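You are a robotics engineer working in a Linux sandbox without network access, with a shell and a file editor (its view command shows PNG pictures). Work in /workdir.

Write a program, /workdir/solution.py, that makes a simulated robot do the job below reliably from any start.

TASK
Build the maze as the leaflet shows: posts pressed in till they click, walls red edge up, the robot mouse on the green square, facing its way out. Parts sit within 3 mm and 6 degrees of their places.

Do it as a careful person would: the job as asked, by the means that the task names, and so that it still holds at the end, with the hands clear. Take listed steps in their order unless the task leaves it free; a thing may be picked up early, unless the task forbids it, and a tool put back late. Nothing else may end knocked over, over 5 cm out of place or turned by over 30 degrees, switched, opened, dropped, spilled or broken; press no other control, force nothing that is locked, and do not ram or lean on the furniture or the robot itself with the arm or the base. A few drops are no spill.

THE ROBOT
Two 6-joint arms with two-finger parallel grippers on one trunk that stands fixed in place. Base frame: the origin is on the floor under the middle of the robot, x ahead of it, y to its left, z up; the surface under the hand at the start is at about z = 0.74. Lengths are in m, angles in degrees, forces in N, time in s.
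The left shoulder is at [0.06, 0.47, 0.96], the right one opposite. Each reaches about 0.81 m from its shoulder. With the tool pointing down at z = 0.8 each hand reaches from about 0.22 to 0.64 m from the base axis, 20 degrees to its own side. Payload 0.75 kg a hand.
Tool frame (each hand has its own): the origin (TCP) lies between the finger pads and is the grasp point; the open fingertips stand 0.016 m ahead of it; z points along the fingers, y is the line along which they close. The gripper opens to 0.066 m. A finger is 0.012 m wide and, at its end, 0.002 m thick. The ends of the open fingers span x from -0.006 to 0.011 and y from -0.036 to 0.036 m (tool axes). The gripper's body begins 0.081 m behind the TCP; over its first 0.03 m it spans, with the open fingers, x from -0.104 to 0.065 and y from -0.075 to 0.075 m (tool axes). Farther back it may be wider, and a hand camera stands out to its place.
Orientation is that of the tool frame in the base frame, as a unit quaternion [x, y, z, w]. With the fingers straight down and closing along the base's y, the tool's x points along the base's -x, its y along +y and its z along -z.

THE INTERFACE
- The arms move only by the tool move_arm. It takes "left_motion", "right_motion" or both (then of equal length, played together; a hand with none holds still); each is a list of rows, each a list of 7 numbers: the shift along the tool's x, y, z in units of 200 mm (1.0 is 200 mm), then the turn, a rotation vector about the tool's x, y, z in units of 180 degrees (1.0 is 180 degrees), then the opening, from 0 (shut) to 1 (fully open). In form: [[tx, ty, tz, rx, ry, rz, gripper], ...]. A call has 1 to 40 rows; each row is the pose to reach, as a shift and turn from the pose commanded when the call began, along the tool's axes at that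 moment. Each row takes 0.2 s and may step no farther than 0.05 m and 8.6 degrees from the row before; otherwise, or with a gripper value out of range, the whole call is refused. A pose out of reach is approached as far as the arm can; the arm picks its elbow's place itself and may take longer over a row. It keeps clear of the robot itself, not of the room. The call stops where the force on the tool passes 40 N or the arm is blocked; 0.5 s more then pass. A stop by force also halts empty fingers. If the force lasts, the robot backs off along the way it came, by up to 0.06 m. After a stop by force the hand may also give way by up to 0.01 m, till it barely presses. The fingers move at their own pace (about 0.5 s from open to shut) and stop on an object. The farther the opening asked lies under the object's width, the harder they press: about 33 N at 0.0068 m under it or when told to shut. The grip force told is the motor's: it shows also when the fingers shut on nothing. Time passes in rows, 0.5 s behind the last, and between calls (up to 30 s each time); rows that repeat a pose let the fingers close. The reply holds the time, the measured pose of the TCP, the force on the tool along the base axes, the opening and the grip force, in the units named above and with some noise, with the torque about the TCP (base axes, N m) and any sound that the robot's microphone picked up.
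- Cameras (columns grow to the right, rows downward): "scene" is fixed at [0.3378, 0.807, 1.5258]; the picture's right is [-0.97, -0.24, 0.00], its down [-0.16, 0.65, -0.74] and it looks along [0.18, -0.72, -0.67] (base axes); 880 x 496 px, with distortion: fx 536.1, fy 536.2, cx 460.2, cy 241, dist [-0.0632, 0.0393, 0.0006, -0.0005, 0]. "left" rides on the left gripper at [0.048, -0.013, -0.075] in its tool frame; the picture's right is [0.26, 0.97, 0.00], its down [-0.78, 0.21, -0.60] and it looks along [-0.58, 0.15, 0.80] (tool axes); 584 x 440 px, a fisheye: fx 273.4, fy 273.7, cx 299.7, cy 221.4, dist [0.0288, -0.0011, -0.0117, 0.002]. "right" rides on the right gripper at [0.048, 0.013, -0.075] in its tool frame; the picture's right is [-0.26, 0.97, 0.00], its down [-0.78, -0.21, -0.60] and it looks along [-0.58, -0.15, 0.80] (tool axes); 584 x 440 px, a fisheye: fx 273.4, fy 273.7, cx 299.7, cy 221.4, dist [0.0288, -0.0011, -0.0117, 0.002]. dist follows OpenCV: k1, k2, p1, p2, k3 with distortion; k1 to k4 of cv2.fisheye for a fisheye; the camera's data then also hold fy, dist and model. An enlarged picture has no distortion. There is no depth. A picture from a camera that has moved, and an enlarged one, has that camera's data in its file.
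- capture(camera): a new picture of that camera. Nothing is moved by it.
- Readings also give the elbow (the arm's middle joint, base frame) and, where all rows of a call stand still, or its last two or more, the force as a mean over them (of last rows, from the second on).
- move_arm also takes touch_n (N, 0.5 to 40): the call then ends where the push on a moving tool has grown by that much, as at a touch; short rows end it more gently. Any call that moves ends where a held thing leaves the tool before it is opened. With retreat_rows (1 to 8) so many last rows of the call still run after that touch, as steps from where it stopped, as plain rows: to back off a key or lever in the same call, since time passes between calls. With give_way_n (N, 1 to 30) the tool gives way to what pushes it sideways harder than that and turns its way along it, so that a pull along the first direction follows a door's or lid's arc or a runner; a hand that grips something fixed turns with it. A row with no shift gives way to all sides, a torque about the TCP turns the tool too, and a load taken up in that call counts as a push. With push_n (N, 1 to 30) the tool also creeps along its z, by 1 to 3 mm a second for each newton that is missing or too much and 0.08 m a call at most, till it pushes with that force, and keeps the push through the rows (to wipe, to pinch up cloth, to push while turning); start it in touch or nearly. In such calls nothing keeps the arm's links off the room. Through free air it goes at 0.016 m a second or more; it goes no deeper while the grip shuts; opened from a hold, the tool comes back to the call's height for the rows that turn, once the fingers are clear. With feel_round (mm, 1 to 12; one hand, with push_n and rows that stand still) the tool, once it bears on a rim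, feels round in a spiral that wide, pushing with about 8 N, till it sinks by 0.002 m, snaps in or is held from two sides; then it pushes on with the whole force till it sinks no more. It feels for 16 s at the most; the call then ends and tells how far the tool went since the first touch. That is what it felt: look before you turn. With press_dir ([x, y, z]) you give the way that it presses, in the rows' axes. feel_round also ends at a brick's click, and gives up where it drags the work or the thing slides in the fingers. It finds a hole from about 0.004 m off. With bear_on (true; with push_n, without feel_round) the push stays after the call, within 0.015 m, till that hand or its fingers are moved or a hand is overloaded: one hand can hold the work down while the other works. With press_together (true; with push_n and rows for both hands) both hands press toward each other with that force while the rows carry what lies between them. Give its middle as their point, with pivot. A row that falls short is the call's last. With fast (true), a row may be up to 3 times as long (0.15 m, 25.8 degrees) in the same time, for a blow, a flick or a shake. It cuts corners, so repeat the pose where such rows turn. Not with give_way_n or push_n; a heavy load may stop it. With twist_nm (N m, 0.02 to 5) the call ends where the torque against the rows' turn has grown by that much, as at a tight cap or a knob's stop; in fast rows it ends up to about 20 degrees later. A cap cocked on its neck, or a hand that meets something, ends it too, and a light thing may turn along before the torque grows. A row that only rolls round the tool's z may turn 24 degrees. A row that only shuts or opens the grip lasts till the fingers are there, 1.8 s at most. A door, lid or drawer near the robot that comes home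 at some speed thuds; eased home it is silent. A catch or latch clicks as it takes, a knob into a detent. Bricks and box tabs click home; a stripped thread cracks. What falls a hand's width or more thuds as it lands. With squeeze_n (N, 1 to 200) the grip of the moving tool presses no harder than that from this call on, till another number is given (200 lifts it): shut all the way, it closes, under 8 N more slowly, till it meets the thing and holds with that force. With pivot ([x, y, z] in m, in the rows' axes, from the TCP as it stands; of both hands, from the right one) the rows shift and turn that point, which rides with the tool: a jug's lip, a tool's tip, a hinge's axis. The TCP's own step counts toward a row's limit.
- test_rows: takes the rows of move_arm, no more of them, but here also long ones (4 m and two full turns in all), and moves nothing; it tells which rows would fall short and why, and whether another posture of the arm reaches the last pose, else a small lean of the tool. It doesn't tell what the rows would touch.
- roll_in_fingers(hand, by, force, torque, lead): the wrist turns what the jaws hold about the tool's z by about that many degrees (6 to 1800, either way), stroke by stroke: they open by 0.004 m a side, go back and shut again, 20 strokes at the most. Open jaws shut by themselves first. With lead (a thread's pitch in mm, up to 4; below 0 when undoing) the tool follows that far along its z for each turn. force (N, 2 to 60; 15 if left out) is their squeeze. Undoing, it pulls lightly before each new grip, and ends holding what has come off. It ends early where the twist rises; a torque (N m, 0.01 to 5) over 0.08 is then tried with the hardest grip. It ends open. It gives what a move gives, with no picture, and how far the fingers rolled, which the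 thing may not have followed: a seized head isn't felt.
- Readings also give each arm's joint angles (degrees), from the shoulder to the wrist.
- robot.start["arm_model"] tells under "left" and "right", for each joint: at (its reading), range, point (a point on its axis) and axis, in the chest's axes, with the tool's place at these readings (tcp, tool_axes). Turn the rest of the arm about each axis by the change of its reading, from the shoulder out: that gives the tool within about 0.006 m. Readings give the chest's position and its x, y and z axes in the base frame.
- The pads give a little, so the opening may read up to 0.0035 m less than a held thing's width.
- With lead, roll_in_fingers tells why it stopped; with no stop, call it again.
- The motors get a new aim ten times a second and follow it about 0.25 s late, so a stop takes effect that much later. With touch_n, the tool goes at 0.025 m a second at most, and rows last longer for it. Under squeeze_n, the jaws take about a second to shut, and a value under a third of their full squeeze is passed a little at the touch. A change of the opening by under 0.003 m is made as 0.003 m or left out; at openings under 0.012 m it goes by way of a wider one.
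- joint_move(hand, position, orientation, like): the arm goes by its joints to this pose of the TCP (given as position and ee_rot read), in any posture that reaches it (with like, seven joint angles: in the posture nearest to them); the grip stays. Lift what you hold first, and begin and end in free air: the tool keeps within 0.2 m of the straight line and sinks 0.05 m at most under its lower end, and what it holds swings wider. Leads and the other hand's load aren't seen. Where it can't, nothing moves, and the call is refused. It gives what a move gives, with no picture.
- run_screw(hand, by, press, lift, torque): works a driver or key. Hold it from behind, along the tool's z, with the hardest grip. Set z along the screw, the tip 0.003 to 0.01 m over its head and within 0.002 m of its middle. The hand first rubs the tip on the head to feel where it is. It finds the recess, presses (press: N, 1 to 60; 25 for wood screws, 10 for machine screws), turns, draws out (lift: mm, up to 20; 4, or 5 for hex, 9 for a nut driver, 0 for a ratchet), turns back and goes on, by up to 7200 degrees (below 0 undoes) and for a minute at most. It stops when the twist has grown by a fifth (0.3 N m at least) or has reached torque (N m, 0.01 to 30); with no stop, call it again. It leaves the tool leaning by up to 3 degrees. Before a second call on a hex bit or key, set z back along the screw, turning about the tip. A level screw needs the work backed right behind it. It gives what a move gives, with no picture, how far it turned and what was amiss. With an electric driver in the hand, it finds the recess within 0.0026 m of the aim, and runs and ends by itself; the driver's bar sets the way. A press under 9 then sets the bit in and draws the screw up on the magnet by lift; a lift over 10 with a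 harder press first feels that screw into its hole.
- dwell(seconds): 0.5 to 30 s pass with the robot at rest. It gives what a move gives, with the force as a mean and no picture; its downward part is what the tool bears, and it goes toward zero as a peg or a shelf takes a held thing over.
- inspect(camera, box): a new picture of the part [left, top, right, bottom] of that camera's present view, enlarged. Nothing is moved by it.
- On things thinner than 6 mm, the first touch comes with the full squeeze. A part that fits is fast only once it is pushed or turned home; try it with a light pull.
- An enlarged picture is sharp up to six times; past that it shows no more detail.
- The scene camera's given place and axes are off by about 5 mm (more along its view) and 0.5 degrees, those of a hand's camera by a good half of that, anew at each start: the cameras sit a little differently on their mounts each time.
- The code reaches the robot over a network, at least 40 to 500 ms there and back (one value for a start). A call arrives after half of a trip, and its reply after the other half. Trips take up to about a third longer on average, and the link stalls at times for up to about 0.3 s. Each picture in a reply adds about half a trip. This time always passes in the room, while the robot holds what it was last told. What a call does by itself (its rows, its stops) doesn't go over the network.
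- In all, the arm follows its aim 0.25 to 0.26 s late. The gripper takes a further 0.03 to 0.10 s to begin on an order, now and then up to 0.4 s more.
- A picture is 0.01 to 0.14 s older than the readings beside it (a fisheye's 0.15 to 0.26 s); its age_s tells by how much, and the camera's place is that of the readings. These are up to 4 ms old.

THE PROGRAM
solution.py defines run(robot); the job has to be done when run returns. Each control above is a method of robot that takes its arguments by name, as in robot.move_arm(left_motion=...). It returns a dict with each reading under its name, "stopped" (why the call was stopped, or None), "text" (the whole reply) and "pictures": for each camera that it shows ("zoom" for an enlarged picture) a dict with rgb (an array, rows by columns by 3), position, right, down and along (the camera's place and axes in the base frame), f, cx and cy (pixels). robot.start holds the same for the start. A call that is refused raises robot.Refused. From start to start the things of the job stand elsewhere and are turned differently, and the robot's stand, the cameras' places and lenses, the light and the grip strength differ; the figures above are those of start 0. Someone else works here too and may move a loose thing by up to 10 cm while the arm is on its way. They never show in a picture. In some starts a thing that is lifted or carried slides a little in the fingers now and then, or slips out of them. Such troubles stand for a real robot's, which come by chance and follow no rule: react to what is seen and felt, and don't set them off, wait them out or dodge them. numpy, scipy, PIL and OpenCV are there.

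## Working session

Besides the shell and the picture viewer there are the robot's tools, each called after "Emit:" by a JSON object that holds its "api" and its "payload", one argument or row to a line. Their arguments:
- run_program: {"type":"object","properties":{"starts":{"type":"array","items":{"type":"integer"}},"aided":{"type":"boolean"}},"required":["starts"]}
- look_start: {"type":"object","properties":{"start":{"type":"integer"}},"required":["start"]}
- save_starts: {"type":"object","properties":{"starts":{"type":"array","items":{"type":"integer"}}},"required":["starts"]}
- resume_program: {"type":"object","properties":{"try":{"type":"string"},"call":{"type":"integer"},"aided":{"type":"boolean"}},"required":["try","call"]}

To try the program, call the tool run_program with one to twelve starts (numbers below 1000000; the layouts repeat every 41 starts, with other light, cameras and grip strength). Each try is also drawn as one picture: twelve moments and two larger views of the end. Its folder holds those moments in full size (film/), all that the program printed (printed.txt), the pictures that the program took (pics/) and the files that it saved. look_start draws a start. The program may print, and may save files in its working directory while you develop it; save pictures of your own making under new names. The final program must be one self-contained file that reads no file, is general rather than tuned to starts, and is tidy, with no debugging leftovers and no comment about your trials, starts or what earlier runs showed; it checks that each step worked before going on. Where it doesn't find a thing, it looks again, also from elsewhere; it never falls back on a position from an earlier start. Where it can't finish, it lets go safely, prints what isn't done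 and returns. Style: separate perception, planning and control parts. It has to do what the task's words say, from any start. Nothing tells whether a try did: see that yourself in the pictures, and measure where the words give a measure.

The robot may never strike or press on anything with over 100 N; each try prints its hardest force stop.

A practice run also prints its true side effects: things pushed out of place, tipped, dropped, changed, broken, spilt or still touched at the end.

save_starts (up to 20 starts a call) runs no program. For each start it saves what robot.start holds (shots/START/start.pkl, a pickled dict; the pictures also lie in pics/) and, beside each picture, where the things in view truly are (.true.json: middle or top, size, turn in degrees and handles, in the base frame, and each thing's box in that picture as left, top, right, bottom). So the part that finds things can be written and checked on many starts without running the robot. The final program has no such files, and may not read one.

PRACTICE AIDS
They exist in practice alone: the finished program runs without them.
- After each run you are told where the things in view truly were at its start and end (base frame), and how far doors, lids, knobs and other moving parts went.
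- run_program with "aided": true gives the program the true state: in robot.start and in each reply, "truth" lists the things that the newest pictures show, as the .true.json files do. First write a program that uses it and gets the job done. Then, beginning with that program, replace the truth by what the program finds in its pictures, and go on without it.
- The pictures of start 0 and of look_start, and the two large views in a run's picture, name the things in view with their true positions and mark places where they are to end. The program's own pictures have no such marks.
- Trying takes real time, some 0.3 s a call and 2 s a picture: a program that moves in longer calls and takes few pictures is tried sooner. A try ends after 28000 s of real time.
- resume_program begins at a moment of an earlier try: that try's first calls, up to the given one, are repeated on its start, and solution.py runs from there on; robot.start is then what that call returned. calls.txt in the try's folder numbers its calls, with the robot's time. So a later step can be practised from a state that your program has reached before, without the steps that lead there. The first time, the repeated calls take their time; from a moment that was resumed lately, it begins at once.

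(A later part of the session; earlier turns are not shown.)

```bash
cd /workdir && sed -n 340,666p src/60_job.py
```

```text
            if (apart(part.held, planned) > [4 * MM, 5 * DEG]).any():
                raise Trouble(f"the {part.kind.name} has slid in the fingers")
            trace(' twist', gap6(T, part.pose)[3:] / DEG)  # dbg
            if seen and apart(T, part.pose)[1] < 2 * DEG:
                return
            unseen += not seen
        if unseen > 3:
            self.lay_down(hand, part)
        raise Trouble(f"the {part.kind.name} does not hang right in the {hand.name} hand")

    def slotted(self, hand, part, place):
        """Whether a held wall is seen in both its slots: if it misses one, it swings and the hand sinks on."""
        trace('SLOTTED')  # dbg
        if self.examine(hand, part, twice=True) < 2:
            return False
        feet = apply(inv(place.pose) @ part.pose, WALL_FEET)
        trace(' FEET', (feet / MM).ravel())  # dbg
        return feet[:, 2].max() < HEIGHT - 2.5 * MM and np.abs(feet[:, 1]).max() < 3.5 * MM

    def lower(self, hand, part, place, stop):
        """Bring the part down to the stop, feeling for its seat if it has one."""
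        foot = -part.kind.peg * EZ
        end, rise = apply(stop, foot), (place.pose[2, 3] + place.entry - stop[2, 3]) * stop[:3, 2]
        mouth, planned, bias = end + rise, part.held, np.zeros(3)
        out, side, _ = hand.bearings(mouth)
        for attempt, aside in enumerate(np.array([0, 0, 1, -1, 2, -2]) * MM):
            self.line_up(hand, part, pose(rise - 3 * MM * out) @ stop, planned)
            if not np.isfinite(strain(hand, hand.model.inverse((stop @ inv(part.held))[None]))[0]):
                raise Trouble(f"the {part.kind.name} does not reach its place as it now hangs")
            point = apply(part.held, foot)
            if place.entry:
                hand.descend(point, mouth - 3 * MM * out + aside * side + 1 * MM * EZ, 0.7 * MM)
                if (hand.feel_in(point, mouth + aside * side, part.kind.pegged)
                        and hand.sink(point, end[2], 8 * MM) < 4 * MM
                        and (part.kind is not WALL or attempt > 3 or self.slotted(hand, part, place))):
                    return
            else:
                hand.descend(point, mouth - bias + 1 * MM * EZ, 0.6 * MM)
                miss = (apply(hand.tool, point) - mouth) * [1, 1, 0]
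                if np.linalg.norm(miss) < place.tolerance * (1 + 0.2 * attempt):
                    return
                bias += 0.6 * miss
            part.jostled = True
            hand.draw(point, np.arange(5 * MM, mouth[2] + 9 * MM - apply(hand.tool, point)[2], 7 * MM))
        raise Trouble(f"the {part.kind.name} does not go in")

    def put(self, hand, part, place, stop, opening):
        """Lower the part into its place, let go and see where it comes to rest."""
        self.park(hand.other)
        self.lower(hand, part, place, stop)
        hand.grip(opening)
        trace('release')  # dbg
        part.hand, part.pose = None, part.kind.like(place.pose, stop)
        part.clicked = "snap" in hand.sounds and part.kind is POST
        hand.draw(PINCH, [12 * MM])
        hand.glide(raised(hand.tool, 30 * MM), rest=3)
        self.check(hand, part)

    def press(self, part, strongest):
        """Press on a part's top with the shut fingertips, harder and harder until it clicks."""
        top = apply(part.pose, HEIGHT * EZ)
        hand, tool = way_to_press(self.hands, top, self.scene.solids(part))
        self.park(hand.other)
        hand.opening = 0.0
        self.hover(hand, tool, 15 * MM, rest=1)
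        hand.descend(FINGERTIP, top + 1.5 * MM * EZ, 1 * MM)
        hand.sink(FINGERTIP, top[2] - 1.5 * MM, 3 * MM)
        q = hand.q
        trace(' touch', (apply(hand.tool, FINGERTIP) - top) / MM, hand.force)  # dbg
        for force in range(6, strongest + 1, 5):
            if "snap" in hand.sounds or hand.force[2] > 32:
                break
            hand.push(FINGERTIP, -force * EZ, q)
            trace(' push', force, (apply(hand.tool, FINGERTIP) - top) / MM, hand.force, hand.sounds)  # dbg
        part.clicked = "snap" in hand.sounds
        hand.push(FINGERTIP, -1 * EZ, q)
        hand.glide(raised(hand.tool, 30 * MM), rest=0 if part.clicked else 3)
        if not part.clicked:
            self.check(hand, part)

    def drag(self, part, hand, tool, shift):
        """Pull a part that is hard to get at into the open, with the shut fingertips on its top."""
        top = apply(tool, FINGERTIP)
        trace('== DRAG', part.kind.name, top / MM, shift / MM, describe(hand, tool))  # dbg
        self.park(hand.other)
        hand.opening = 0.0
        self.hover(hand, tool, HOVER)
        self.orient(hand, hand.picture(top))
        hand.descend(FINGERTIP, top + 1.5 * MM * EZ, 1.5 * MM)
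        hand.sink(FINGERTIP, top[2] - 2 * MM, 3 * MM)
        trace(' touch', (apply(hand.tool, FINGERTIP) - top) / MM, hand.force)  # dbg
        hand.glide(pose(shift) @ hand.tool, 0.006, 1, hand.lead(FINGERTIP, -4 * EZ, hand.q))
        trace(' dragged', (apply(hand.tool, FINGERTIP) - top) / MM, hand.force)  # dbg
        part.pose = pose((apply(hand.tool, FINGERTIP) - top) * [1, 1, 0]) @ part.pose
        hand.glide(raised(hand.tool, HOVER))
        part.lose()

    def hand_over(self, giver, part, T, grasp, width):
        taker = giver.other
        self.park(taker)
        self.reach(giver, T @ inv(part.held), rest=3)
        before = part.held
        if not (self.examine(giver, part) or self.examine(giver, part, twice=True)):
            self.lay_down(giver, part)
            raise Trouble(f"the {part.kind.name} does not hang right in the {giver.name} hand")
        if (apart(part.held, before) > [4 * MM, 5 * DEG]).any():
            raise Trouble(f"the {part.kind.name} has slid in the fingers")
        taker.opening = width + 2 * GAP
        self.reach(taker, part.pose @ grasp @ pose(-HOVER * EZ), rest=3)
        if not self.locate(taker, part, ASKEW):
            raise Trouble(f"the {taker.name} hand does not see the {part.kind.name}")
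        tool = part.pose @ grasp
        if apart(tool, taker.tool)[1] > 2.5 * DEG:
            self.reach(taker, tool @ pose(-HOVER * EZ))
        opening = part.width + 2 * GAP
        try:
            for back, across in ((25 * MM, 2 * MM), (12 * MM, 1.5 * MM), (0, 1.2 * MM)):
                taker.settle(PINCH, apply(tool, PINCH) - back * tool[:3, 2], across + 0.1 * back)
            self.clasp(taker, part, grasp, width)
            giver.grip(opening)
        finally:
            empty = part.hand.other
            empty.glide(empty.tool @ pose(-HOVER * EZ))
        self.park(giver)
        self.examine(taker, part)

    def recover(self):
        """After a trouble, note what has slipped away and lift the hands clear."""
        reply = self.robot.dwell(seconds=1)
        for hand in self.hands:
            hand.read(reply)
            part = self.load(hand)
            if part and hand.width < 0.5 * part.width:
                part.lose()
            if apply(hand.tool, PINCH)[2] < HEIGHT + 15 * MM:
                with contextlib.suppress(Trouble):
                    if hand.draw(PINCH, [6 * MM, 14 * MM]) < 2 * MM and self.load(hand):
                        self.abandon(hand, part)
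                    hand.glide(raised(hand.tool, 40 * MM))

    def lay_down(self, hand, part):
        """Lay a part down in front of the board, just as it is held."""
        self.park(hand.other)
        points = np.vstack([apply(hand.tool @ part.held, part.kind.points), apply(hand.tool, hand.shape.points)])
        tool = pose(CLEARING + 3 * MM * EZ - points[points[:, 2].argmin()]) @ hand.tool
        self.hover(hand, tool, HOVER)
        with contextlib.suppress(Trouble):
            hand.descend(PINCH, apply(tool, PINCH), 2 * MM)
        hand.grip(min(part.width + 2 * GAP, FULL_OPENING))
        part.lose()
        hand.glide(raised(hand.tool, 60 * MM))

    def let_go(self):
        """Lay down whatever is still held and clear the hands."""
        for hand in self.hands:
            if self.load(hand):
                self.lay_down(hand, self.load(hand))
        for hand in self.hands:
            self.park(hand)

    # The leaflet's steps

    def relays(self, step):
        """Where the step's part may be set down on its way."""
        if step.kind is POST:
            return [other.place for other in self.steps if other.kind is POST and not other.part and other is not step]
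        if step.kind is BEACON:
            return []
        return [Place(upright(CLEARING, yaw * DEG)) for yaw in range(0, 360 // len(step.kind.twins), 15)]

    def seated(self, part):
        """Whether a part stands in a hole or a slot."""
        return (part.kind.pegged and tilt_of(part.pose) < 10 * DEG
                or any(step.kind is WALL is part.kind and step.met(part.pose, 4 * MM) for step in self.steps))

    def fetch(self, step):
        """Choose a part for the step, a hand and a grasp, and pick the part up."""
        kind, taken = step.kind, [other.part for other in self.steps]
        step.route = Route(self.hands, kind, step.place, self.relays(step), self.meetings, self.scene.solids(step.part))
        spares = [step.part] if step.part else [p for p in self.scene.parts if p.kind is kind and p not in taken]
        pairs = [(hand, spare) for spare in spares for hand in self.hands]
        choices = [(hand, ways_to_take(hand, kind, spare.pose, self.scene.solids(spare),
                                       (0,) if self.seated(spare) else SKEWS)) for hand, spare in pairs]
        for (_, spare), (_, options) in zip(pairs, choices):
            options.shun(spare.misgrasps)
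        cost, n, k = step.route.pick(choices)
        (hand, part), options = pairs[n], choices[n][1]
        cost = options.costs[k] if np.isfinite(cost) else np.inf
        step.part, step.route.solids = part, self.scene.solids(part)
        on_tyres = kind is MOUSE and tilt_of(part.pose) < 20 * DEG
        if cost > (12 if part.certain else 40) + 6 * step.drags and not (self.seated(part) or on_tyres):
            drag_cost, *way = way_to_drag(self.hands, kind, part.pose, step.route.solids)
            if drag_cost + 3 < cost and step.drags < 6:
                step.drags += 1
                self.drag(part, *way)
                return
        if not np.isfinite(cost):
            part.lose()
            step.misses += 1
            raise (Trouble if step.misses < 4 else Hopeless)(f"no hand gets at the {kind.name}")
        part.pose = options.parts[k]
        trace('== TAKE', kind.name, part.pose[:3, 3] / MM, describe(hand, options.tools[k]), apply(kind.grasps[k], PINCH) / MM, 'skew', np.linalg.norm(gap6(options.tools[k], part.pose @ kind.grasps[k])[3:]) / DEG, 'cost', options.costs[k])  # dbg
        self.take(hand, part, options.tools[k], options.openings[k], kind.grasps[k], kind.widths[k])
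        checkpoint(self, 'taken')  # dbg

    def carry(self, step):
        """Take the part that is held one leg further: to its place, a relay or the other hand."""
        part = step.part
        hand, grasp = part.hand, inv(part.held)
        cost, place, stop, opening = step.route.put(hand, grasp, part.width)
        for depth, limit in ((1, 2 * HANDOVER_COST), (2, np.inf)):
            if cost >= limit:
                other_cost, T, new, width = step.route.handover(hand, grasp, part.width, depth, cost)
                if other_cost < cost:
                    trace('== HANDOVER', other_cost, describe(hand, T @ grasp), describe(hand.other, T @ new))  # dbg
                    self.hand_over(hand, part, T, new, width)
                    return
        if np.isfinite(cost):
            trace('== PUT', part.kind.name, 'goal' if place is step.place else 'relay', stop[:3, 3] / MM, describe(hand, stop @ grasp), 'cost', cost)  # dbg
            self.put(hand, part, place, stop, opening)
        else:
            self.lay_down(hand, part)

    def advance(self, step):
        """Do the next thing that the step needs."""
        self.survey()
        part = step.part
        if not part:
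            self.fetch(step)
        elif part.hand:
            self.carry(step)
        elif part.clicked:
            # A post that has clicked stays, even if it was only set down on its way.
            filled = min(self.steps, key=lambda other: apart(other.place.pose, part.pose)[0])
            step.part, filled.part, filled.done = None, part, True
        elif not step.met(part.pose, 0.3 * MM * step.tries):
            nearly = step.met(part.pose, 4 * MM)
            if nearly and not part.certain:
                self.scrutinise(part, part.pose, [])
            else:
                step.tries += nearly and step.tries < 3
                self.fetch(step)
        elif step.kind is POST and step.tries < 3:
            step.tries += 1
            self.press(part, 36)
        else:
            step.done = True

    def attempt(self, name, action, *arguments):
        """Do something, and recover if it ends in a trouble.  Returns whether it went smoothly."""
        try:
            action(*arguments)
            return True
        except Trouble as trouble:
            trace('TROUBLE', trouble)  # dbg
            print(f"{name}: {trouble}")
            self.recover()
            checkpoint(self, 'recovered')  # dbg
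            return False

    def popped(self):
        """Whether a post was heard popping out; the step of the nearest one is then reopened."""
        posts = [step for step in self.steps if step.kind is POST and step.done]
        pullers = [hand for hand in self.hands if posts and "pop" in hand.sounds]
        for hand in pullers:
            step = min(posts, key=lambda step: apart(step.place.pose, hand.tool)[0])
            step.part.lose()
            step.reopen()
        return bool(pullers)

    def install(self, step):
        """Work at the step, with a limit to moves and to troubles.  Returns whether the next may follow."""
        troubles = 0
        for _ in range(30):
            for hand in self.hands:
                hand.sounds = ""
            troubles += not self.attempt(step.name, self.advance, step)
            if self.popped() or troubles > 5:
                break
            if step.done:
                checkpoint(self, 'built')  # dbg
                return True
        return False

    def review(self):
        """Look over what is built, and reopen the steps whose parts are not in place."""
        self.let_go()
        self.survey()
        unseen = [step for step in self.steps if step.done]
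        while unseen:
            step = unseen[0]
            view = self.look_at(step.place.pose[:3, 3] + HEIGHT * EZ, 0.2)
            if not view:
                raise Hopeless(f"no hand gets a view of the {step.name}")
            for other in list(unseen):
                part, solids = other.part, self.scene.solids(other.part)
                fit = fit_part(part.kind, view, scattered(part.pose, 0.2 * RESTING, 4), RESTING, solids, 3 * MM)
                trace('review', other.name, fit.agree, fit.seen, gap6(fit.pose, other.kind.like(other.place.pose, fit.pose)) / [MM, MM, MM, DEG, DEG, DEG])  # dbg
                if credible(part.kind, fit, [view], solids, 0.62) and other.met(fit.pose, 0.9 * MM):
                    unseen.remove(other)
            if step in unseen:
                unseen.remove(step)
                if not (self.scrutinise(step.part, step.part.pose, [view]) and step.met(step.part.pose, 0.9 * MM)):
                    step.reopen()

    def build(self):
        """Take the open steps in order; review the maze at the end and whenever a step goes badly."""
        for _ in range(10):
            all(self.install(step) for step in self.steps if not step.done)
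            if self.attempt("review", self.review) and all(step.done for step in self.steps):
                return


def run(robot):
    builder = Builder(robot)
    try:
        builder.prepare()
        checkpoint(builder, 'prepared')  # dbg
        builder.build()
    except (Trouble, Hopeless, robot.Refused) as reason:
        print(f"Giving up: {reason}")
    try:
        builder.let_go()
    except (Trouble, robot.Refused) as reason:
        print(f"The hands could not be cleared: {reason}")
    undone = [step.name for step in builder.steps if not step.done]
    print("Not done: " + ", ".join(undone) if undone else "The maze is built.")
```

```bash
cd /workdir && cat src/50_control.py
```

```text
# ----------------------------------------------------------------------------
# Control
# ----------------------------------------------------------------------------

FULL_OPENING = 66 * MM
ONWARD = np.array([0, 1, -1.5, 0, 0.5, 0]) * DEG
SLANT = 0.15
CUBE = np.array(list(itertools.product(np.linspace(-1, 1, 17), repeat=3)))


class Friction:
    """A joint moves only once its aim leads it by its sag plus or minus its drag.

    Both grow with the weight's lever.  Each turn of the tool leaves the motors'
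    aims a little off; that offset is learnt anew from the moves that follow.
    """

    SAG = np.array([0, 2.4, 1.85, 2.5, 1.2, 0]) * DEG
    DRAG = np.array([0.3, 0, 0.42, 0.2, 0.18, 0.2]) * DEG
    LOAD_DRAG = np.array([0, 1.35, 0, 0, 0, 0]) * DEG
    LEEWAY = np.array([0.7, 2.5, 2.5, 2.5, 2.5, 2.5]) * DEG
    STIFFNESS = np.array([1.4, 4.4, 4.0, 0.4, 1.5, 0.3]) / DEG

    def __init__(self, chain):
        self.chain, self.offset = chain, np.zeros(6)

    def band(self, q, fine=True):
        """Sag and drag in a posture."""
        levers = self.chain.forward(q)[1][2]
        return self.SAG * levers + fine * self.offset, self.DRAG + self.LOAD_DRAG * np.abs(levers)

    def follow(self, q, aims, fine=True):
        sag, drag = self.band(q, fine)
        return np.clip(q, aims - sag - drag, aims - sag + drag)

    def learn(self, before, aims, after, turned):
        q = before
        for aim in aims:
            q = self.follow(q, aim, not turned)
        if turned:
            self.offset = np.r_[0.5 * self.offset[0], (q - after)[1:]]
            return
        sag, drag = self.band(after)
        lead, step = aims[-1] - after - sag, after - before
        edge = np.where(np.abs(step) > 0.4 * drag, np.sign(step) * drag, np.clip(lead, -drag, drag))
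        self.offset = np.clip(self.offset + 0.6 * (lead - edge), -self.LEEWAY, self.LEEWAY)


class Hand:
    """One arm with its gripper and camera, steered joint by joint."""

    def __init__(self, robot, name):
        start = robot.start
        self.robot, self.name = robot, name
        self.side = 1 if name == "left" else -1
        chest = pose(start["chest position"], orthonormal(start["chest axes"]))
        self.chain = Chain(start["arm_model"][name], chest)
        self.low = self.chain.low + np.array([5, 5, 20, 8, 113, 8]) * DEG
        self.high = self.chain.high - np.array([5, 1, 10, 8, 6, 8]) * DEG
        self.read(start)
        picture = start["pictures"][name]
        self.lens, self.picture_size = Lens(picture), np.array(picture["rgb"].shape[1::-1])
        self.model = Calibration(self.chain, inv(self.told) @ View(picture).told)
        self.friction, self.shape = Friction(self.chain), Shape(self.side)
        self.home = np.array([10, -5, 105, 0, 70, 0]) * DEG
        self.other, self.sounds = None, ""
        self.opening = FULL_OPENING
        self.aim = self.q.copy()

    def read(self, reply):
        def value(key):
            return reply[f"{self.name}_{key}"]

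        self.readings = list(value("joint angles"))
        self.told = pose(value("position"), Rotation.from_quat(value("ee_rot")).as_matrix())
        self.q = self.chain.angles(self.told, np.radians(self.readings)[JOINTS], 0.06 * DEG)
        self.width = value("grip_width")
        self.force = np.array(reply.get(f"{self.name}_mean force", value("force")))

    @property
    def tool(self):
        return self.model.tool(self.q)

    def stance(self, position, heading, lean):
        """A pose of the left hand, in metres and degrees, or its mirror image for the right."""
        return tool_pose(np.array(position) * [1, self.side, 1], self.side * heading * DEG, lean * DEG)

    def solve(self, goal, near=None):
        return self.model.solve(goal, self.q if near is None else near, self.low, self.high)

    def jump(self, T):
        """Go to a pose in the base frame; this also fixes what the arm is told."""
        self.read(self.robot.joint_move(hand=self.name, position=T[:3, 3].tolist(), like=self.readings,
                                        orientation=Rotation.from_matrix(T[:3, :3]).as_quat().tolist()))
        self.aim = self.q.copy()
        for _ in range(4):
            F, J = self.chain.forward(self.aim)
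            self.aim += np.linalg.solve(J, gap6(T, F))

    def resume(self, lift):
        """After a stop, which makes both arms forget what they were told, tell this one anew."""
        self.aim = self.q.copy()
        with contextlib.suppress(self.robot.Refused):
            self.jump(raised(self.told, lift))

    def play(self, aims, pace=0.04, rest=0, free=True):
        """Lead the joints through the aims, in rows of at most pace metres."""
        steps, q = [], self.aim
        for aim in aims:
            aim = np.clip(aim, self.low - 6 * DEG, self.high + 0.9 * DEG)
            count = 1
            while True:
                path = np.linspace(q, aim, count + 1)
                poses = [self.chain.forward(p)[0] for p in path]
                gaps = np.array([gap6(a, b) for a, b in zip(poses, poses[1:])])
                excess = max(np.linalg.norm(gaps[:, :3], axis=1).max() / pace,
                             np.linalg.norm(gaps[:, 3:], axis=1).max() / min(8.3 * DEG, pace / 0.2))
                if excess <= 1:
                    break
                count = max(count + 1, int(count * excess))
            steps += list(path[1:])
            q = aim
        steps += steps[-1:] * rest
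        for first in range(0, len(steps), 40):
            batch, before = steps[first:first + 40], self.q
            command = self.chain.forward(self.aim)[0]
            rows = [np.r_[log6(inv(command) @ self.chain.forward(aim)[0]) / np.repeat([0.2, np.pi], 3),
                          self.opening / FULL_OPENING].tolist() for aim in batch]
            reply = self.robot.move_arm(**{f"{self.name}_motion": rows})
            self.read(reply)
            self.aim = batch[-1]
            keep('move', (self.name, before, self.q, np.array(batch), np.array(self.friction.band(self.q)), self.force, free, self.friction.offset.copy(), rows[-1], self.width))  # dbg
            self.sounds += str(reply.get("heard") or "")
            if reply["stopped"] or "out of reach" in reply["text"]:
                self.other.read(reply)
                self.resume(15 * MM)
                self.other.resume(10 * MM)
                raise Trouble(f"the {self.name} arm was held up: {reply['stopped'] or 'out of reach'}")
            if free:
                self.friction.learn(before, batch, self.q, np.abs(np.array(rows)[:, 3:6]).max() > 3e-4)

    def travel(self, path, pace=0.04, rest=0, lead=None):
        """Go through joint positions without looking at the result; a lead makes the tool press."""
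        aims, q = [], self.q
        for goal in path:
            sag, drag = self.friction.band(goal, False)
            aims.append(goal + sag + drag * np.tanh((goal - q) / (0.3 * DEG)))
            q = goal
        self.play(aims if lead is None else aims + lead, pace, rest, lead is None)

    def shifted(self, step):
        """The aims after the first three joints' step, with the tool's turn kept."""
        command, aim = self.chain.forward(self.aim)[0], self.aim + np.r_[step, 0, 0, 0]
        for _ in range(3):
            F, J = self.chain.forward(aim)
            aim[3:] += np.linalg.solve(J[3:, 3:], gap6(command, F)[3:])
        return aim

    def bearings(self, point):
        """Axes at a point: away from the shoulder, sideways and up."""
        out = unit((point - apply(self.model.base, self.chain.points[1])) * [1, 1, 0])
        return np.array([out, np.cross(EZ, out), EZ])

    def steer(self, point, goal, onward=False, free=True):
        """Shift the command, without turning it, so that a point on the tool comes to the goal.

        Onward, shoulder and elbow keep to the way that takes the hand out and
        down: they have no slack to take up, so the point goes straight.
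        """
        T, J = self.model.forward(self.q)
        here = apply(T, point)
        effect = J[:3] + np.cross(J[3:].T, here - T[:3, 3]).T
        K = self.chain.forward(self.aim)[1]
        linked = np.vstack([np.eye(3), -np.linalg.solve(K[3:, 3:], K[3:, :3])])
        sag, drag = self.friction.band(self.q)
        weights = self.bearings(here).T * [0.6, 1, 0.5]
        best, span = np.zeros(3), 2.5 * DEG + 6 * np.linalg.norm(goal - here)
        for _ in range(4):
            trials = best + span * CUBE
            aims = self.aim + trials @ linked.T
            ends = self.friction.follow(self.q, aims)
            misses = (here + (ends - self.q) @ effect.T - goal) @ weights
            slack = 0.5 * onward * (drag - np.sign(ONWARD) * (aims - ends - sag))[:, 1:3]
            best = trials[(np.hstack([misses, slack, 0.03 * trials]) ** 2).sum(1).argmin()]
            span /= 4
        self.play([self.shifted(best)], rest=int(np.abs(best).max() > 1.5 * DEG), free=free)

    def grip(self, opening):
        self.opening = opening
        self.play([self.aim], rest=1, free=False)

    def miss(self, point, goal):
        """Where a point on the tool is, seen from the goal: outward, sideways and up."""
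        return self.bearings(goal) @ (apply(self.tool, point) - goal)

    def settle(self, point, goal, tolerance, tries=6):
        """Steer until a point on the tool is near enough to the goal."""
        for _ in range(tries):
            trace('   miss', self.miss(point, goal) / MM)  # dbg
            if np.linalg.norm(self.miss(point, goal)) < tolerance:
                return
            self.steer(point, goal)

    def descend(self, point, goal, tolerance):
        """Bring a point on the tool down to the goal, slanting onward all the way."""
        axes = self.bearings(goal)
        out, _, height = self.miss(point, goal)
        trace('   from', self.miss(point, goal) / MM)  # dbg
        if out > 0.5 * MM:
            height = max(height, 12 * MM)
            self.steer(point, goal + [-3 * MM - SLANT * height, 0, height + 3 * MM] @ axes)
            trace('   back', self.miss(point, goal) / MM)  # dbg
        while height > 0:
            height = max(0.5 * height - 1.5 * MM, 0)
            self.steer(point, goal + [-SLANT * height, 0, height] @ axes, True)
            trace('   down', height / MM, self.miss(point, goal) / MM)  # dbg
            if self.miss(point, goal)[2] > height + 7.5 * MM:
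                raise Trouble(f"the {self.name} hand has met something on its way down")
        for _ in range(3):
            out, side, height = self.miss(point, goal)
            if abs(side) < tolerance and out > -1.5 * MM and height < 1.5 * MM:
                break
            self.steer(point, goal + [max(out, 0), 0, min(height, 0)] @ axes, True)
            trace('   fix', self.miss(point, goal) / MM)  # dbg

    def feel_in(self, point, mouth, peg):
        """Drag a point outward over the mouth of a hole, bearing lightly, till it drops in.

        A peg that has caught in the mouth is pressed harder, since dragging on would tip it.
        """
        axes, before = self.bearings(mouth), self.miss(point, mouth)[2]
        target, bearing, surface = np.array([-2 * MM, 0]), 2.5 * MM, -0.5 * MM
        for _ in range(12):
            self.steer(point, mouth + np.r_[target, min(before, 0) - bearing] @ axes, True, free=False)
            miss = self.miss(point, mouth)
            trace('   feel', target / MM, miss / MM, axes @ self.force, bearing / MM)  # dbg
            if miss[2] < -2.8 * MM:
                return True
            if peg and miss[2] < surface - 0.6 * MM:
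                target, bearing = miss[:2] + [0.3 * MM, 0], bearing + 3 * MM
            elif miss[2] < min(before, 0) - 0.5 * MM:
                target = miss[:2]
            else:
                target = np.array([max(target[0], miss[0] - 0.5 * MM) + 1 * MM, 0])
            before, surface = miss[2], np.clip(miss[2], surface, 0.3 * MM)
            if target[0] > 3.5 * MM or bearing > 12 * MM:
                break
        return False

    def sink(self, point, level, stride):
        """Lower a guided point straight down to a level.  Returns how far above it that ends."""
        stalls, here = 0, apply(self.tool, point)
        while here[2] > level + 0.7 * MM and stalls < 3:
            before = here[2]
            self.steer(point, np.r_[here[:2], max(here[2] - stride, level) - stalls * 3 * MM], True, free=False)
            here = apply(self.tool, point)
            stalls += here[2] > before - 0.7 * MM
            trace('   sink', (here - [0, 0, level]) / MM, self.force)  # dbg
            if here[2] < level + 2 * MM and stalls:
                break
        if stalls > 1:
            self.steer(point, here, free=False)
        return here[2] - level

    def draw(self, point, heights):
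        """Lift a guided point straight up, in steps.  Returns how far it rose."""
        start = apply(self.tool, point)
        for height in heights:
            self.steer(point, start + height * EZ, free=False)
            trace('   draw', self.miss(point, start) / MM, self.force)  # dbg
        return self.miss(point, start)[2]

    def glide(self, goal, pace=0.02, rest=0, lead=None):
        """Move the tool to the goal along a straight line."""
        start, q, path = self.tool, self.q, []
        gap = gap6(goal, start)
        count = 1 + int(max(np.linalg.norm(gap[:3]) / pace, np.linalg.norm(gap[3:]) / 0.1))
        for share in np.arange(1, count + 1) / count:
            q = self.solve(nudged(start, share * gap), q)[0]
            path.append(q)
        self.travel(path, pace, rest, lead)

    def lead(self, point, force, q):
        """How far the joints' aims must lie beyond q for a point on the tool to press with the force."""
        T, J = self.model.forward(q)
        return force @ (J[:3] + np.cross(J[3:].T, T[:3, :3] @ point).T) / Friction.STIFFNESS

    def push(self, point, force, q):
        lead, (sag, drag) = self.lead(point, force, q), self.friction.band(q)
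        self.play([q + sag + lead + drag * np.tanh(3 * lead / drag)], 0.01, 1, False)

    def picture(self, point=None, half=150):
        """A picture from this hand's camera, enlarged around the point if one is given."""
        if point is None:
            view = View(self.robot.capture(camera=self.name)["pictures"][self.name])
        else:
            centre = self.lens.project(apply(inv(self.model.camera(self.q)), point)[None])[0]
            centre = np.clip(centre, half, self.picture_size - half)
            window = [int(v) for v in np.r_[centre - half, centre + half]]
            view = View(self.robot.inspect(camera=self.name, box=window)["pictures"]["zoom"])
        self.q = self.chain.angles(view.told @ inv(self.model.told_mount), self.q, 0.03 * DEG)
        view.pose = self.model.camera(self.q)
        view.blinds = self.shape.solids(inv(self.model.mount), self.width)[:2]
        return view
```

```bash
cd /workdir && ls runs | tail -30 && cat dev/s1.py && grep -n "PUT wall" -A0 runs/081_start34/trace.txt | head -20 && grep -n -B14 -A6 "SLOTTED" runs/081_start34/trace.txt | head -120
```

```text
069_start9
070_start55
071_start83
072_start20
072_start21
072_start22
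072_start23
072_start24
073_start25
073_start26
073_start27
073_start28
073_start29
074_start30
074_start31
074_start32
074_start33
074_start34
074_start35
075_start34
075_start35
076_start34
077_start34
078_start34
079_start34
080_start34
081_start34
081_start45
081_start52
081_start55
import sys,glob,re
for d in sorted(sum((glob.glob(p) for p in sys.argv[1:]),[])):
    L=open(d+'/trace.txt').read().split('\n');print(d)
    for i,l in enumerate(L):
        if '== PUT wall goal' in l: print(' ',l[l.index('goal'):][:90])
        if 'TROUBLE' in l: print('     ',l[:100])
        if 'SLOTTED' in l:
            o=[]
            for m in L[i+1:i+9]:
                if ' examine ' in m: o.append('own '+' '.join(m.split()[3:5]))
                if ' both ' in m: o.append('both '+' '.join(m.split()[3:5])+' '+m[m.find('from'):][:23]+' '+(m[m.find('TRUE'):] if 'TRUE' in m else ''))
                if 'FEET' in m: o.append(m[m.find('FEET'):])
                if 'release' in m: o.append('RELEASE')
                if 'draw' in m or 'release' in m: break
            print('    ',l.split(']')[0]+']',' | '.join(o))
397:[368 p77] == PUT wall relay [-210.    0.  -12.] r lean 15 hd 74 roll -0 J2 42 J4 10 J5 43 cost 6.91
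--
424:[393 p82] == PUT wall goal [ 45. 135.   0.] l lean 35 hd -89 roll 1 J2 62 J4 36 J5 62 cost 1.47
--
468:[433 p89] == PUT wall goal [-45.  45.  20.] r lean 40 hd 91 roll 0 J2 61 J4 43 J5 53 cost 1.87
--
508:[468 p96] == PUT wall relay [-210.    0.  -12.] r lean 15 hd 93 roll 1 J2 43 J4 17 J5 46 cost 5.03
--
536:[494 p101] == PUT wall goal [-90.  90.   0.] l lean 15 hd 6 roll 2 J2 46 J4 -15 J5 54 cost 0.02
--
659:[600 p110] == PUT wall goal [-90.  90.   0.] l lean 15 hd 1 roll 0 J2 45 J4 -15 J5 52 cost 1.02
--
785:[711 p121] == PUT wall goal [90.    1.04 31.09] r lean 55 hd 7 roll 10 J2 65 J4 -55 J5 39 cost 7.95
--
822:[743 p128] == PUT wall goal [ 45.73 -45.    31.04] r lean 35 hd 81 roll -7 J2 64 J4 35 J5 61 cost 4.78
--
860:[776 p135] == PUT wall goal [  0. -90.   0.] r lean 25 hd 4 roll 2 J2 52 J4 -16 J5 49 cost 0.07
431-[399 p84]    from [-5.62  0.75 14.99]
432-[400 p84]    down 5.99 [-1.5   0.59  5.18]
433-[401 p84]    down 1.50 [-0.9  -0.34  1.38]
434-[402 p84]    down 0.00 [ 0.24 -0.18  0.78]
435-[403 p84]    feel [-2.  0.] [-1.81 -0.39  0.38] [-15.47  -2.18   2.6 ] 2.50
436-[404 p84]    feel [-1.  0.] [-0.39  0.02  0.48] [-16.76  -2.39   2.8 ] 2.50
437-[405 p84]    feel [0.11 0.  ] [ 0.82 -0.24  0.38] [-16.33  -2.12   3.4 ] 2.50
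438-[406 p84]    feel [1.32 0.  ] [ 1.1  -0.31  0.38] [-16.51  -2.59   3.6 ] 2.50
439-[407 p84]    feel [2.32 0.  ] [ 1.53 -0.79 -2.81] [-17.05  -2.1    1.7 ] 2.50
440-[408 p84]    sink [ 45.26 133.43  29.16] [-16.2   5.8   2.2]
441-[409 p84]    sink [ 45.16 133.46  21.59] [-17.6   6.3   2.3]
442-[410 p84]    sink [ 45.33 132.85  14.65] [-13.8   4.3   2.5]
443-[411 p84]    sink [ 45.25 132.72   6.47] [-21.9   7.7   4.3]
444-[412 p84]    sink [ 45.25 132.62   0.28] [-23.1  10.    7.1]
445:[412 p84] SLOTTED
446-[413 p85] examine 65 92 slip [ 1.47  0.03 -1.07 -0.43  1.09 -0.21] board 87 123 [-0.33  0.11 -0.09] at [ 45.17 135.     0.06] TRUE d [-0.4 -0.8 -0.1] dyaw -0.2 tilt 1/0.8
447-[413 p85]   way right 0.00 0 4.00 12
448-[415 p86] both 88 100 moved [ 0.84 -0.37  0.05 -0.24 -1.18  0.1 ] board 142 221 [-0.38 -0.22  0.03] from [-0.77 -0.42  0.48] TRUE d [ 0.2 -0.5 -0.1] dyaw -0.3 tilt 0/0.6
449-[415 p86]   way right 0.00 0 4.00 12
450-[417 p86]  FEET [ 40.63  -0.8    0.32 -41.37  -1.23  -0.1 ]
451-[418 p86] release
--
472-[437 p91] both 124 162 moved [ 0.01  0.88  1.03  1.41 -0.19  0.21] board 430 532 [0.32 0.38 0.09] from [-0.47  0.47  0.75] TRUE d [ 1.  -0.7 -0.5] dyaw -0.6 tilt 0/1.1
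473-[437 p91]   way left 0.00 0 3.74 8
474-[439 p91]  twist [-1.13  0.13 -0.61]
475-[439 p91]    from [-6.55  3.49 16.46]
476-[440 p91]    down 6.73 [-2.14 -1.59  6.13]
477-[441 p91]    down 1.87 [-0.66  0.32  1.04]
478-[442 p91]    down 0.00 [ 1.39  0.68 -0.13]
479-[443 p91]    feel [-2.  0.] [-1.45  0.79  0.57] [-17.08   4.4    3.1 ] 2.50
480-[444 p91]    feel [-0.95  0.  ] [-0.62  0.73  0.89] [-18.77   2.38   3.5 ] 2.50
481-[445 p91]    feel [0.05 0.  ] [ 0.35 -0.02 -2.93] [-19.55   3.42   0.7 ] 2.50
482-[446 p91]    sink [-44.81  45.39  10.02] [-13.8 -11.    3. ]
483-[447 p91]    sink [-44.39  45.9    4.19] [-12.5  -7.7   2.6]
484-[448 p91]    sink [-44.31  45.9    1.29] [-13.1  -9.4   3.6]
485-[449 p91]    sink [-44.38  45.82   0.07] [-15.5 -10.7   2.9]
486:[449 p91] SLOTTED
487-[450 p92] examine 65 84 slip [ 1.84  0.27 -0.11 -0.37  1.72  0.5 ] board 86 112 [0.7  0.28 0.09] at [-45.09  45.19  19.38] TRUE d [-0.1 -0.4  0.6] dyaw 0.0 tilt 1/0.8
488-[450 p92]   way left 0.00 0 4.00 8
489-[452 p93] both 117 133 moved [ 0.13  0.86  0.51  0.87 -0.62  0.46] board 322 426 [ 0.03 -0.09 -0.31] from [-0.47  0.46  0.75] TRUE d [-0.   0.   0.1] dyaw -0.4 tilt 1/0.2
490-[452 p93]   way left 0.00 0 4.00 8
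491-[454 p93]  FEET [-39.94  -0.35  19.75  42.05   0.27  20.03]
492-[455 p93] release
--
538-[496 p102] examine 82 88 slip [ 0.03  0.11  0.04 -0.07  0.04  0.14] board 168 173 [ 0.24 -0.07  0.31] at [-96.72  95.02  55.34] TRUE d [-0.3 -0.   0.7] dyaw 0.3 tilt 0/0.1
539-[496 p102]  twist [-0.03 -0.07  0.26]
540-[496 p102]    from [-5.34 -0.93 14.34]
541-[497 p102]    down 5.67 [-0.94 -0.41  6.25]
542-[498 p102]    down 1.33 [-0.11 -0.09  1.37]
543-[499 p102]    down 0.00 [ 0.7  -0.19  1.34]
544-[500 p102]    feel [-2.  0.] [-1.32  0.1  -0.26] [-10.18   0.2    3.9 ] 2.50
545-[501 p102]    feel [-0.82  0.  ] [-0.05  0.06 -0.37] [-11.55  -0.54   2.8 ] 2.50
546-[502 p102]    feel [0.45 0.  ] [-0.11  0.31 -4.04] [-11.26  -0.41   1.9 ] 2.50
547-[503 p102]    sink [-89.23  90.29  27.47] [-7.3  9.8  1.8]
548-[504 p102]    sink [-89.09  89.33  20.07] [-5.2  6.7  2.5]
549-[505 p102]    sink [-89.45  89.47  11.71] [-7.1  9.4  2.9]
550-[506 p102]    sink [-89.22  89.62   2.25] [-9.7 10.4  3.6]
551-[507 p102]    sink [-89.01  89.82   0.15] [-8.   8.9  7.1]
552:[507 p102] SLOTTED
553-[508 p103] examine 66 89 slip [ 0.27  0.34 -0.13 -0.48  0.26  0.2 ] board 77 81 [-0.08 -0.1   0.13] at [-89.52  90.29  -0.04] TRUE d [-0.7  0.1  1. ] dyaw 0.0 tilt 1/1.4
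554-[509 p103]    draw [-0.83 -0.56  3.31] [ 0.4  0.5 -5.4]
555-[510 p103]    draw [-0.76 -0.42  8.32] [ 0.  -2.5 -5.3]
556-[511 p103]    draw [-0.69 -0.54 16.8 ] [ 0.2 -2.9 -5.5]
557-[512 p103]    draw [-0.81 -0.44 23.4 ] [ 1.  -0.8 -6.3]
558-[513 p103]    draw [-0.89 -0.32 30.  ] [ 0.9 -1.2 -6.1]
--
580-[531 p105]    down 0.54 [-0.42 -0.28  1.21]
581-[532 p105]    down 0.00 [ 0.54 -0.03  0.51]
582-[533 p105]    feel [-2.  0.] [-0.63 -0.17 -0.31] [-6.29  0.29  1.2 ] 2.50
583-[534 p105]    feel [-0.13  0.  ] [-0.73  0.11 -2.3 ] [-11.97  -0.22   1.  ] 2.50
584-[535 p105]    feel [-0.73  0.11] [ 0.11  0.25 -3.4 ] [-11.56  -0.8    1.4 ] 2.50
585-[536 p105]    sink [-89.08  90.24  30.71] [-7.7  5.2  1.9]
586-[537 p105]    sink [-89.24  89.49  23.63] [-4.9  2.4  4.1]
587-[538 p105]    sink [-89.2   89.45  18.04] [-4.4  4.1  6.1]
588-[539 p105]    sink [-89.49  89.57  12.98] [-4.9  6.1  6.4]
589-[540 p105]    sink [-89.16  89.68   9.17] [-4.6  3.3  7. ]
590-[541 p105]    sink [-89.34  90.     5.39] [-4.6  4.2  7.1]
591-[542 p105]    sink [-89.42  90.02   3.49] [-4.8  4.6  7.3]
592-[543 p105]    sink [-89.41  90.01   3.28] [-4.2  3.9  7.4]
593-[544 p105]    sink [-89.4   90.03   0.58] [-4.2  3.6  7.3]
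594:[544 p105] SLOTTED
595-[545 p106] examine 65 93 slip [ 0.63  0.08 -0.6  -0.2   0.48 -0.17] board 76 81 [-0.03  0.11  0.01] at [-90.24  90.39   0.57] TRUE d [-0.2  0.2  0.4] dyaw -0.0 tilt 2/2.0
596-[546 p106]    draw [-0.7  -0.37  3.08] [-2.3  2.9 -3.9]
597-[547 p106]    draw [-0.24 -0.21 10.85] [  8.4 -11.6  -4.8]
598-[548 p106]    draw [-0.84 -0.2  17.79] [ 0.1 -1.7 -6. ]
599-[549 p106]    draw [-0.91 -0.2  24.79] [ 0.5 -2.4 -5.5]
600-[550 p106]    draw [-0.61  0.01 31.79] [ 0.4 -1.3 -5.7]
--
609-[557 p107]    down 0.00 [ 1.28 -0.12  0.84]
610-[558 p107]    feel [-2.  0.] [-0.42 -0.64  0.24] [-11.57   1.07   3.3 ] 2.50
611-[559 p107]    feel [0.08 0.  ] [ 1.47 -1.01  0.21] [-12.23   0.17   2.9 ] 2.50
612-[560 p107]    feel [1.97 0.  ] [ 1.4   0.37 -1.48] [-12.58   0.39   1.6 ] 2.50
613-[561 p107]    feel [1.4  0.37] [ 1.62  0.72 -2.47] [-9.47  0.3   1.7 ] 2.50
614-[562 p107]    feel [1.62 0.72] [ 1.68  0.79 -2.57] [-10.19  -0.11   2.8 ] 2.50
615-[563 p107]    feel [2.62 0.  ] [ 1.5   1.27 -4.86] [-14.06   2.99   2.7 ] 2.50
616-[564 p107]    sink [-88.77  89.21  28.37] [-6.3  8.8  3.1]
617-[565 p107]    sink [-88.66  89.64  20.71] [-8.5  9.8  3.8]
618-[566 p107]    sink [-88.72  89.67  13.33] [-9.1 11.1  4. ]
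619-[567 p107]    sink [-88.89  89.79   8.04] [-7.8  8.2  6.9]
620-[568 p107]    sink [-88.69  89.99   2.25] [-7.5  9.6  6.4]
621-[569 p107]    sink [-88.69  89.98   2.06] [-7.1 10.   7. ]
622-[570 p107]    sink [-88.77  90.1    0.06] [-9.2  9.  10.3]
623:[570 p107] SLOTTED
624-[571 p108] examine 64 93 slip [ 0.58  0.14 -0.47 -0.2   0.56  0.12] board 75 79 [-0.26 -0.16  0.08] at [-89.58  90.18  -0.07] TRUE d [0.4 0.2 0.1] dyaw 0.0 tilt 1/1.3
625-[572 p108]    draw [-0.99 -0.89  1.86] [ 1.3 -1.4 -5.8]
626-[573 p108]    draw [-0.93 -0.56  9.64] [ 1.5 -2.3 -5.5]
627-[574 p108]    draw [-1.07 -0.75 16.24] [ 1.  -1.4 -4.6]
628-[575 p108]    draw [-0.69 -0.34 23.12] [ 0.7 -1.1 -5.6]
629-[576 p108]    draw [-0.42 -0.26 29.92] [ 0.1 -1.  -5.3]
--
665-[604 p111]    down 0.00 [-0.21  1.48  2.38]
666-[605 p111]    fix [0.04 0.09 0.48]
667-[606 p111]    feel [-2.  0.] [-1.85 -0.48 -0.13] [-10.57   1.34   2.5 ] 2.50
668-[607 p111]    feel [-1.  0.] [-0.77 -0.28 -0.15] [-11.45   0.24   2.6 ] 2.50
669-[608 p111]    feel [0. 0.] [-0.07 -0.3  -0.07] [-11.88   0.11   1.6 ] 2.50
670-[609 p111]    feel [1. 0.] [ 0.8  -0.04 -1.55] [-10.75   0.21   0.5 ] 2.50
671-[610 p111]    feel [ 0.8  -0.04] [ 1.02  0.01 -3.55] [-11.8   0.6   1.3] 2.50
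672-[611 p111]    sink [-89.04  89.34  29.99] [-6.   6.8  2. ]
673-[612 p111]    sink [-88.94  89.45  24.01] [-7.7  8.2  3.2]
674-[613 p111]    sink [-89.01  89.49  18.54] [-7.2  9.1  4.2]
```

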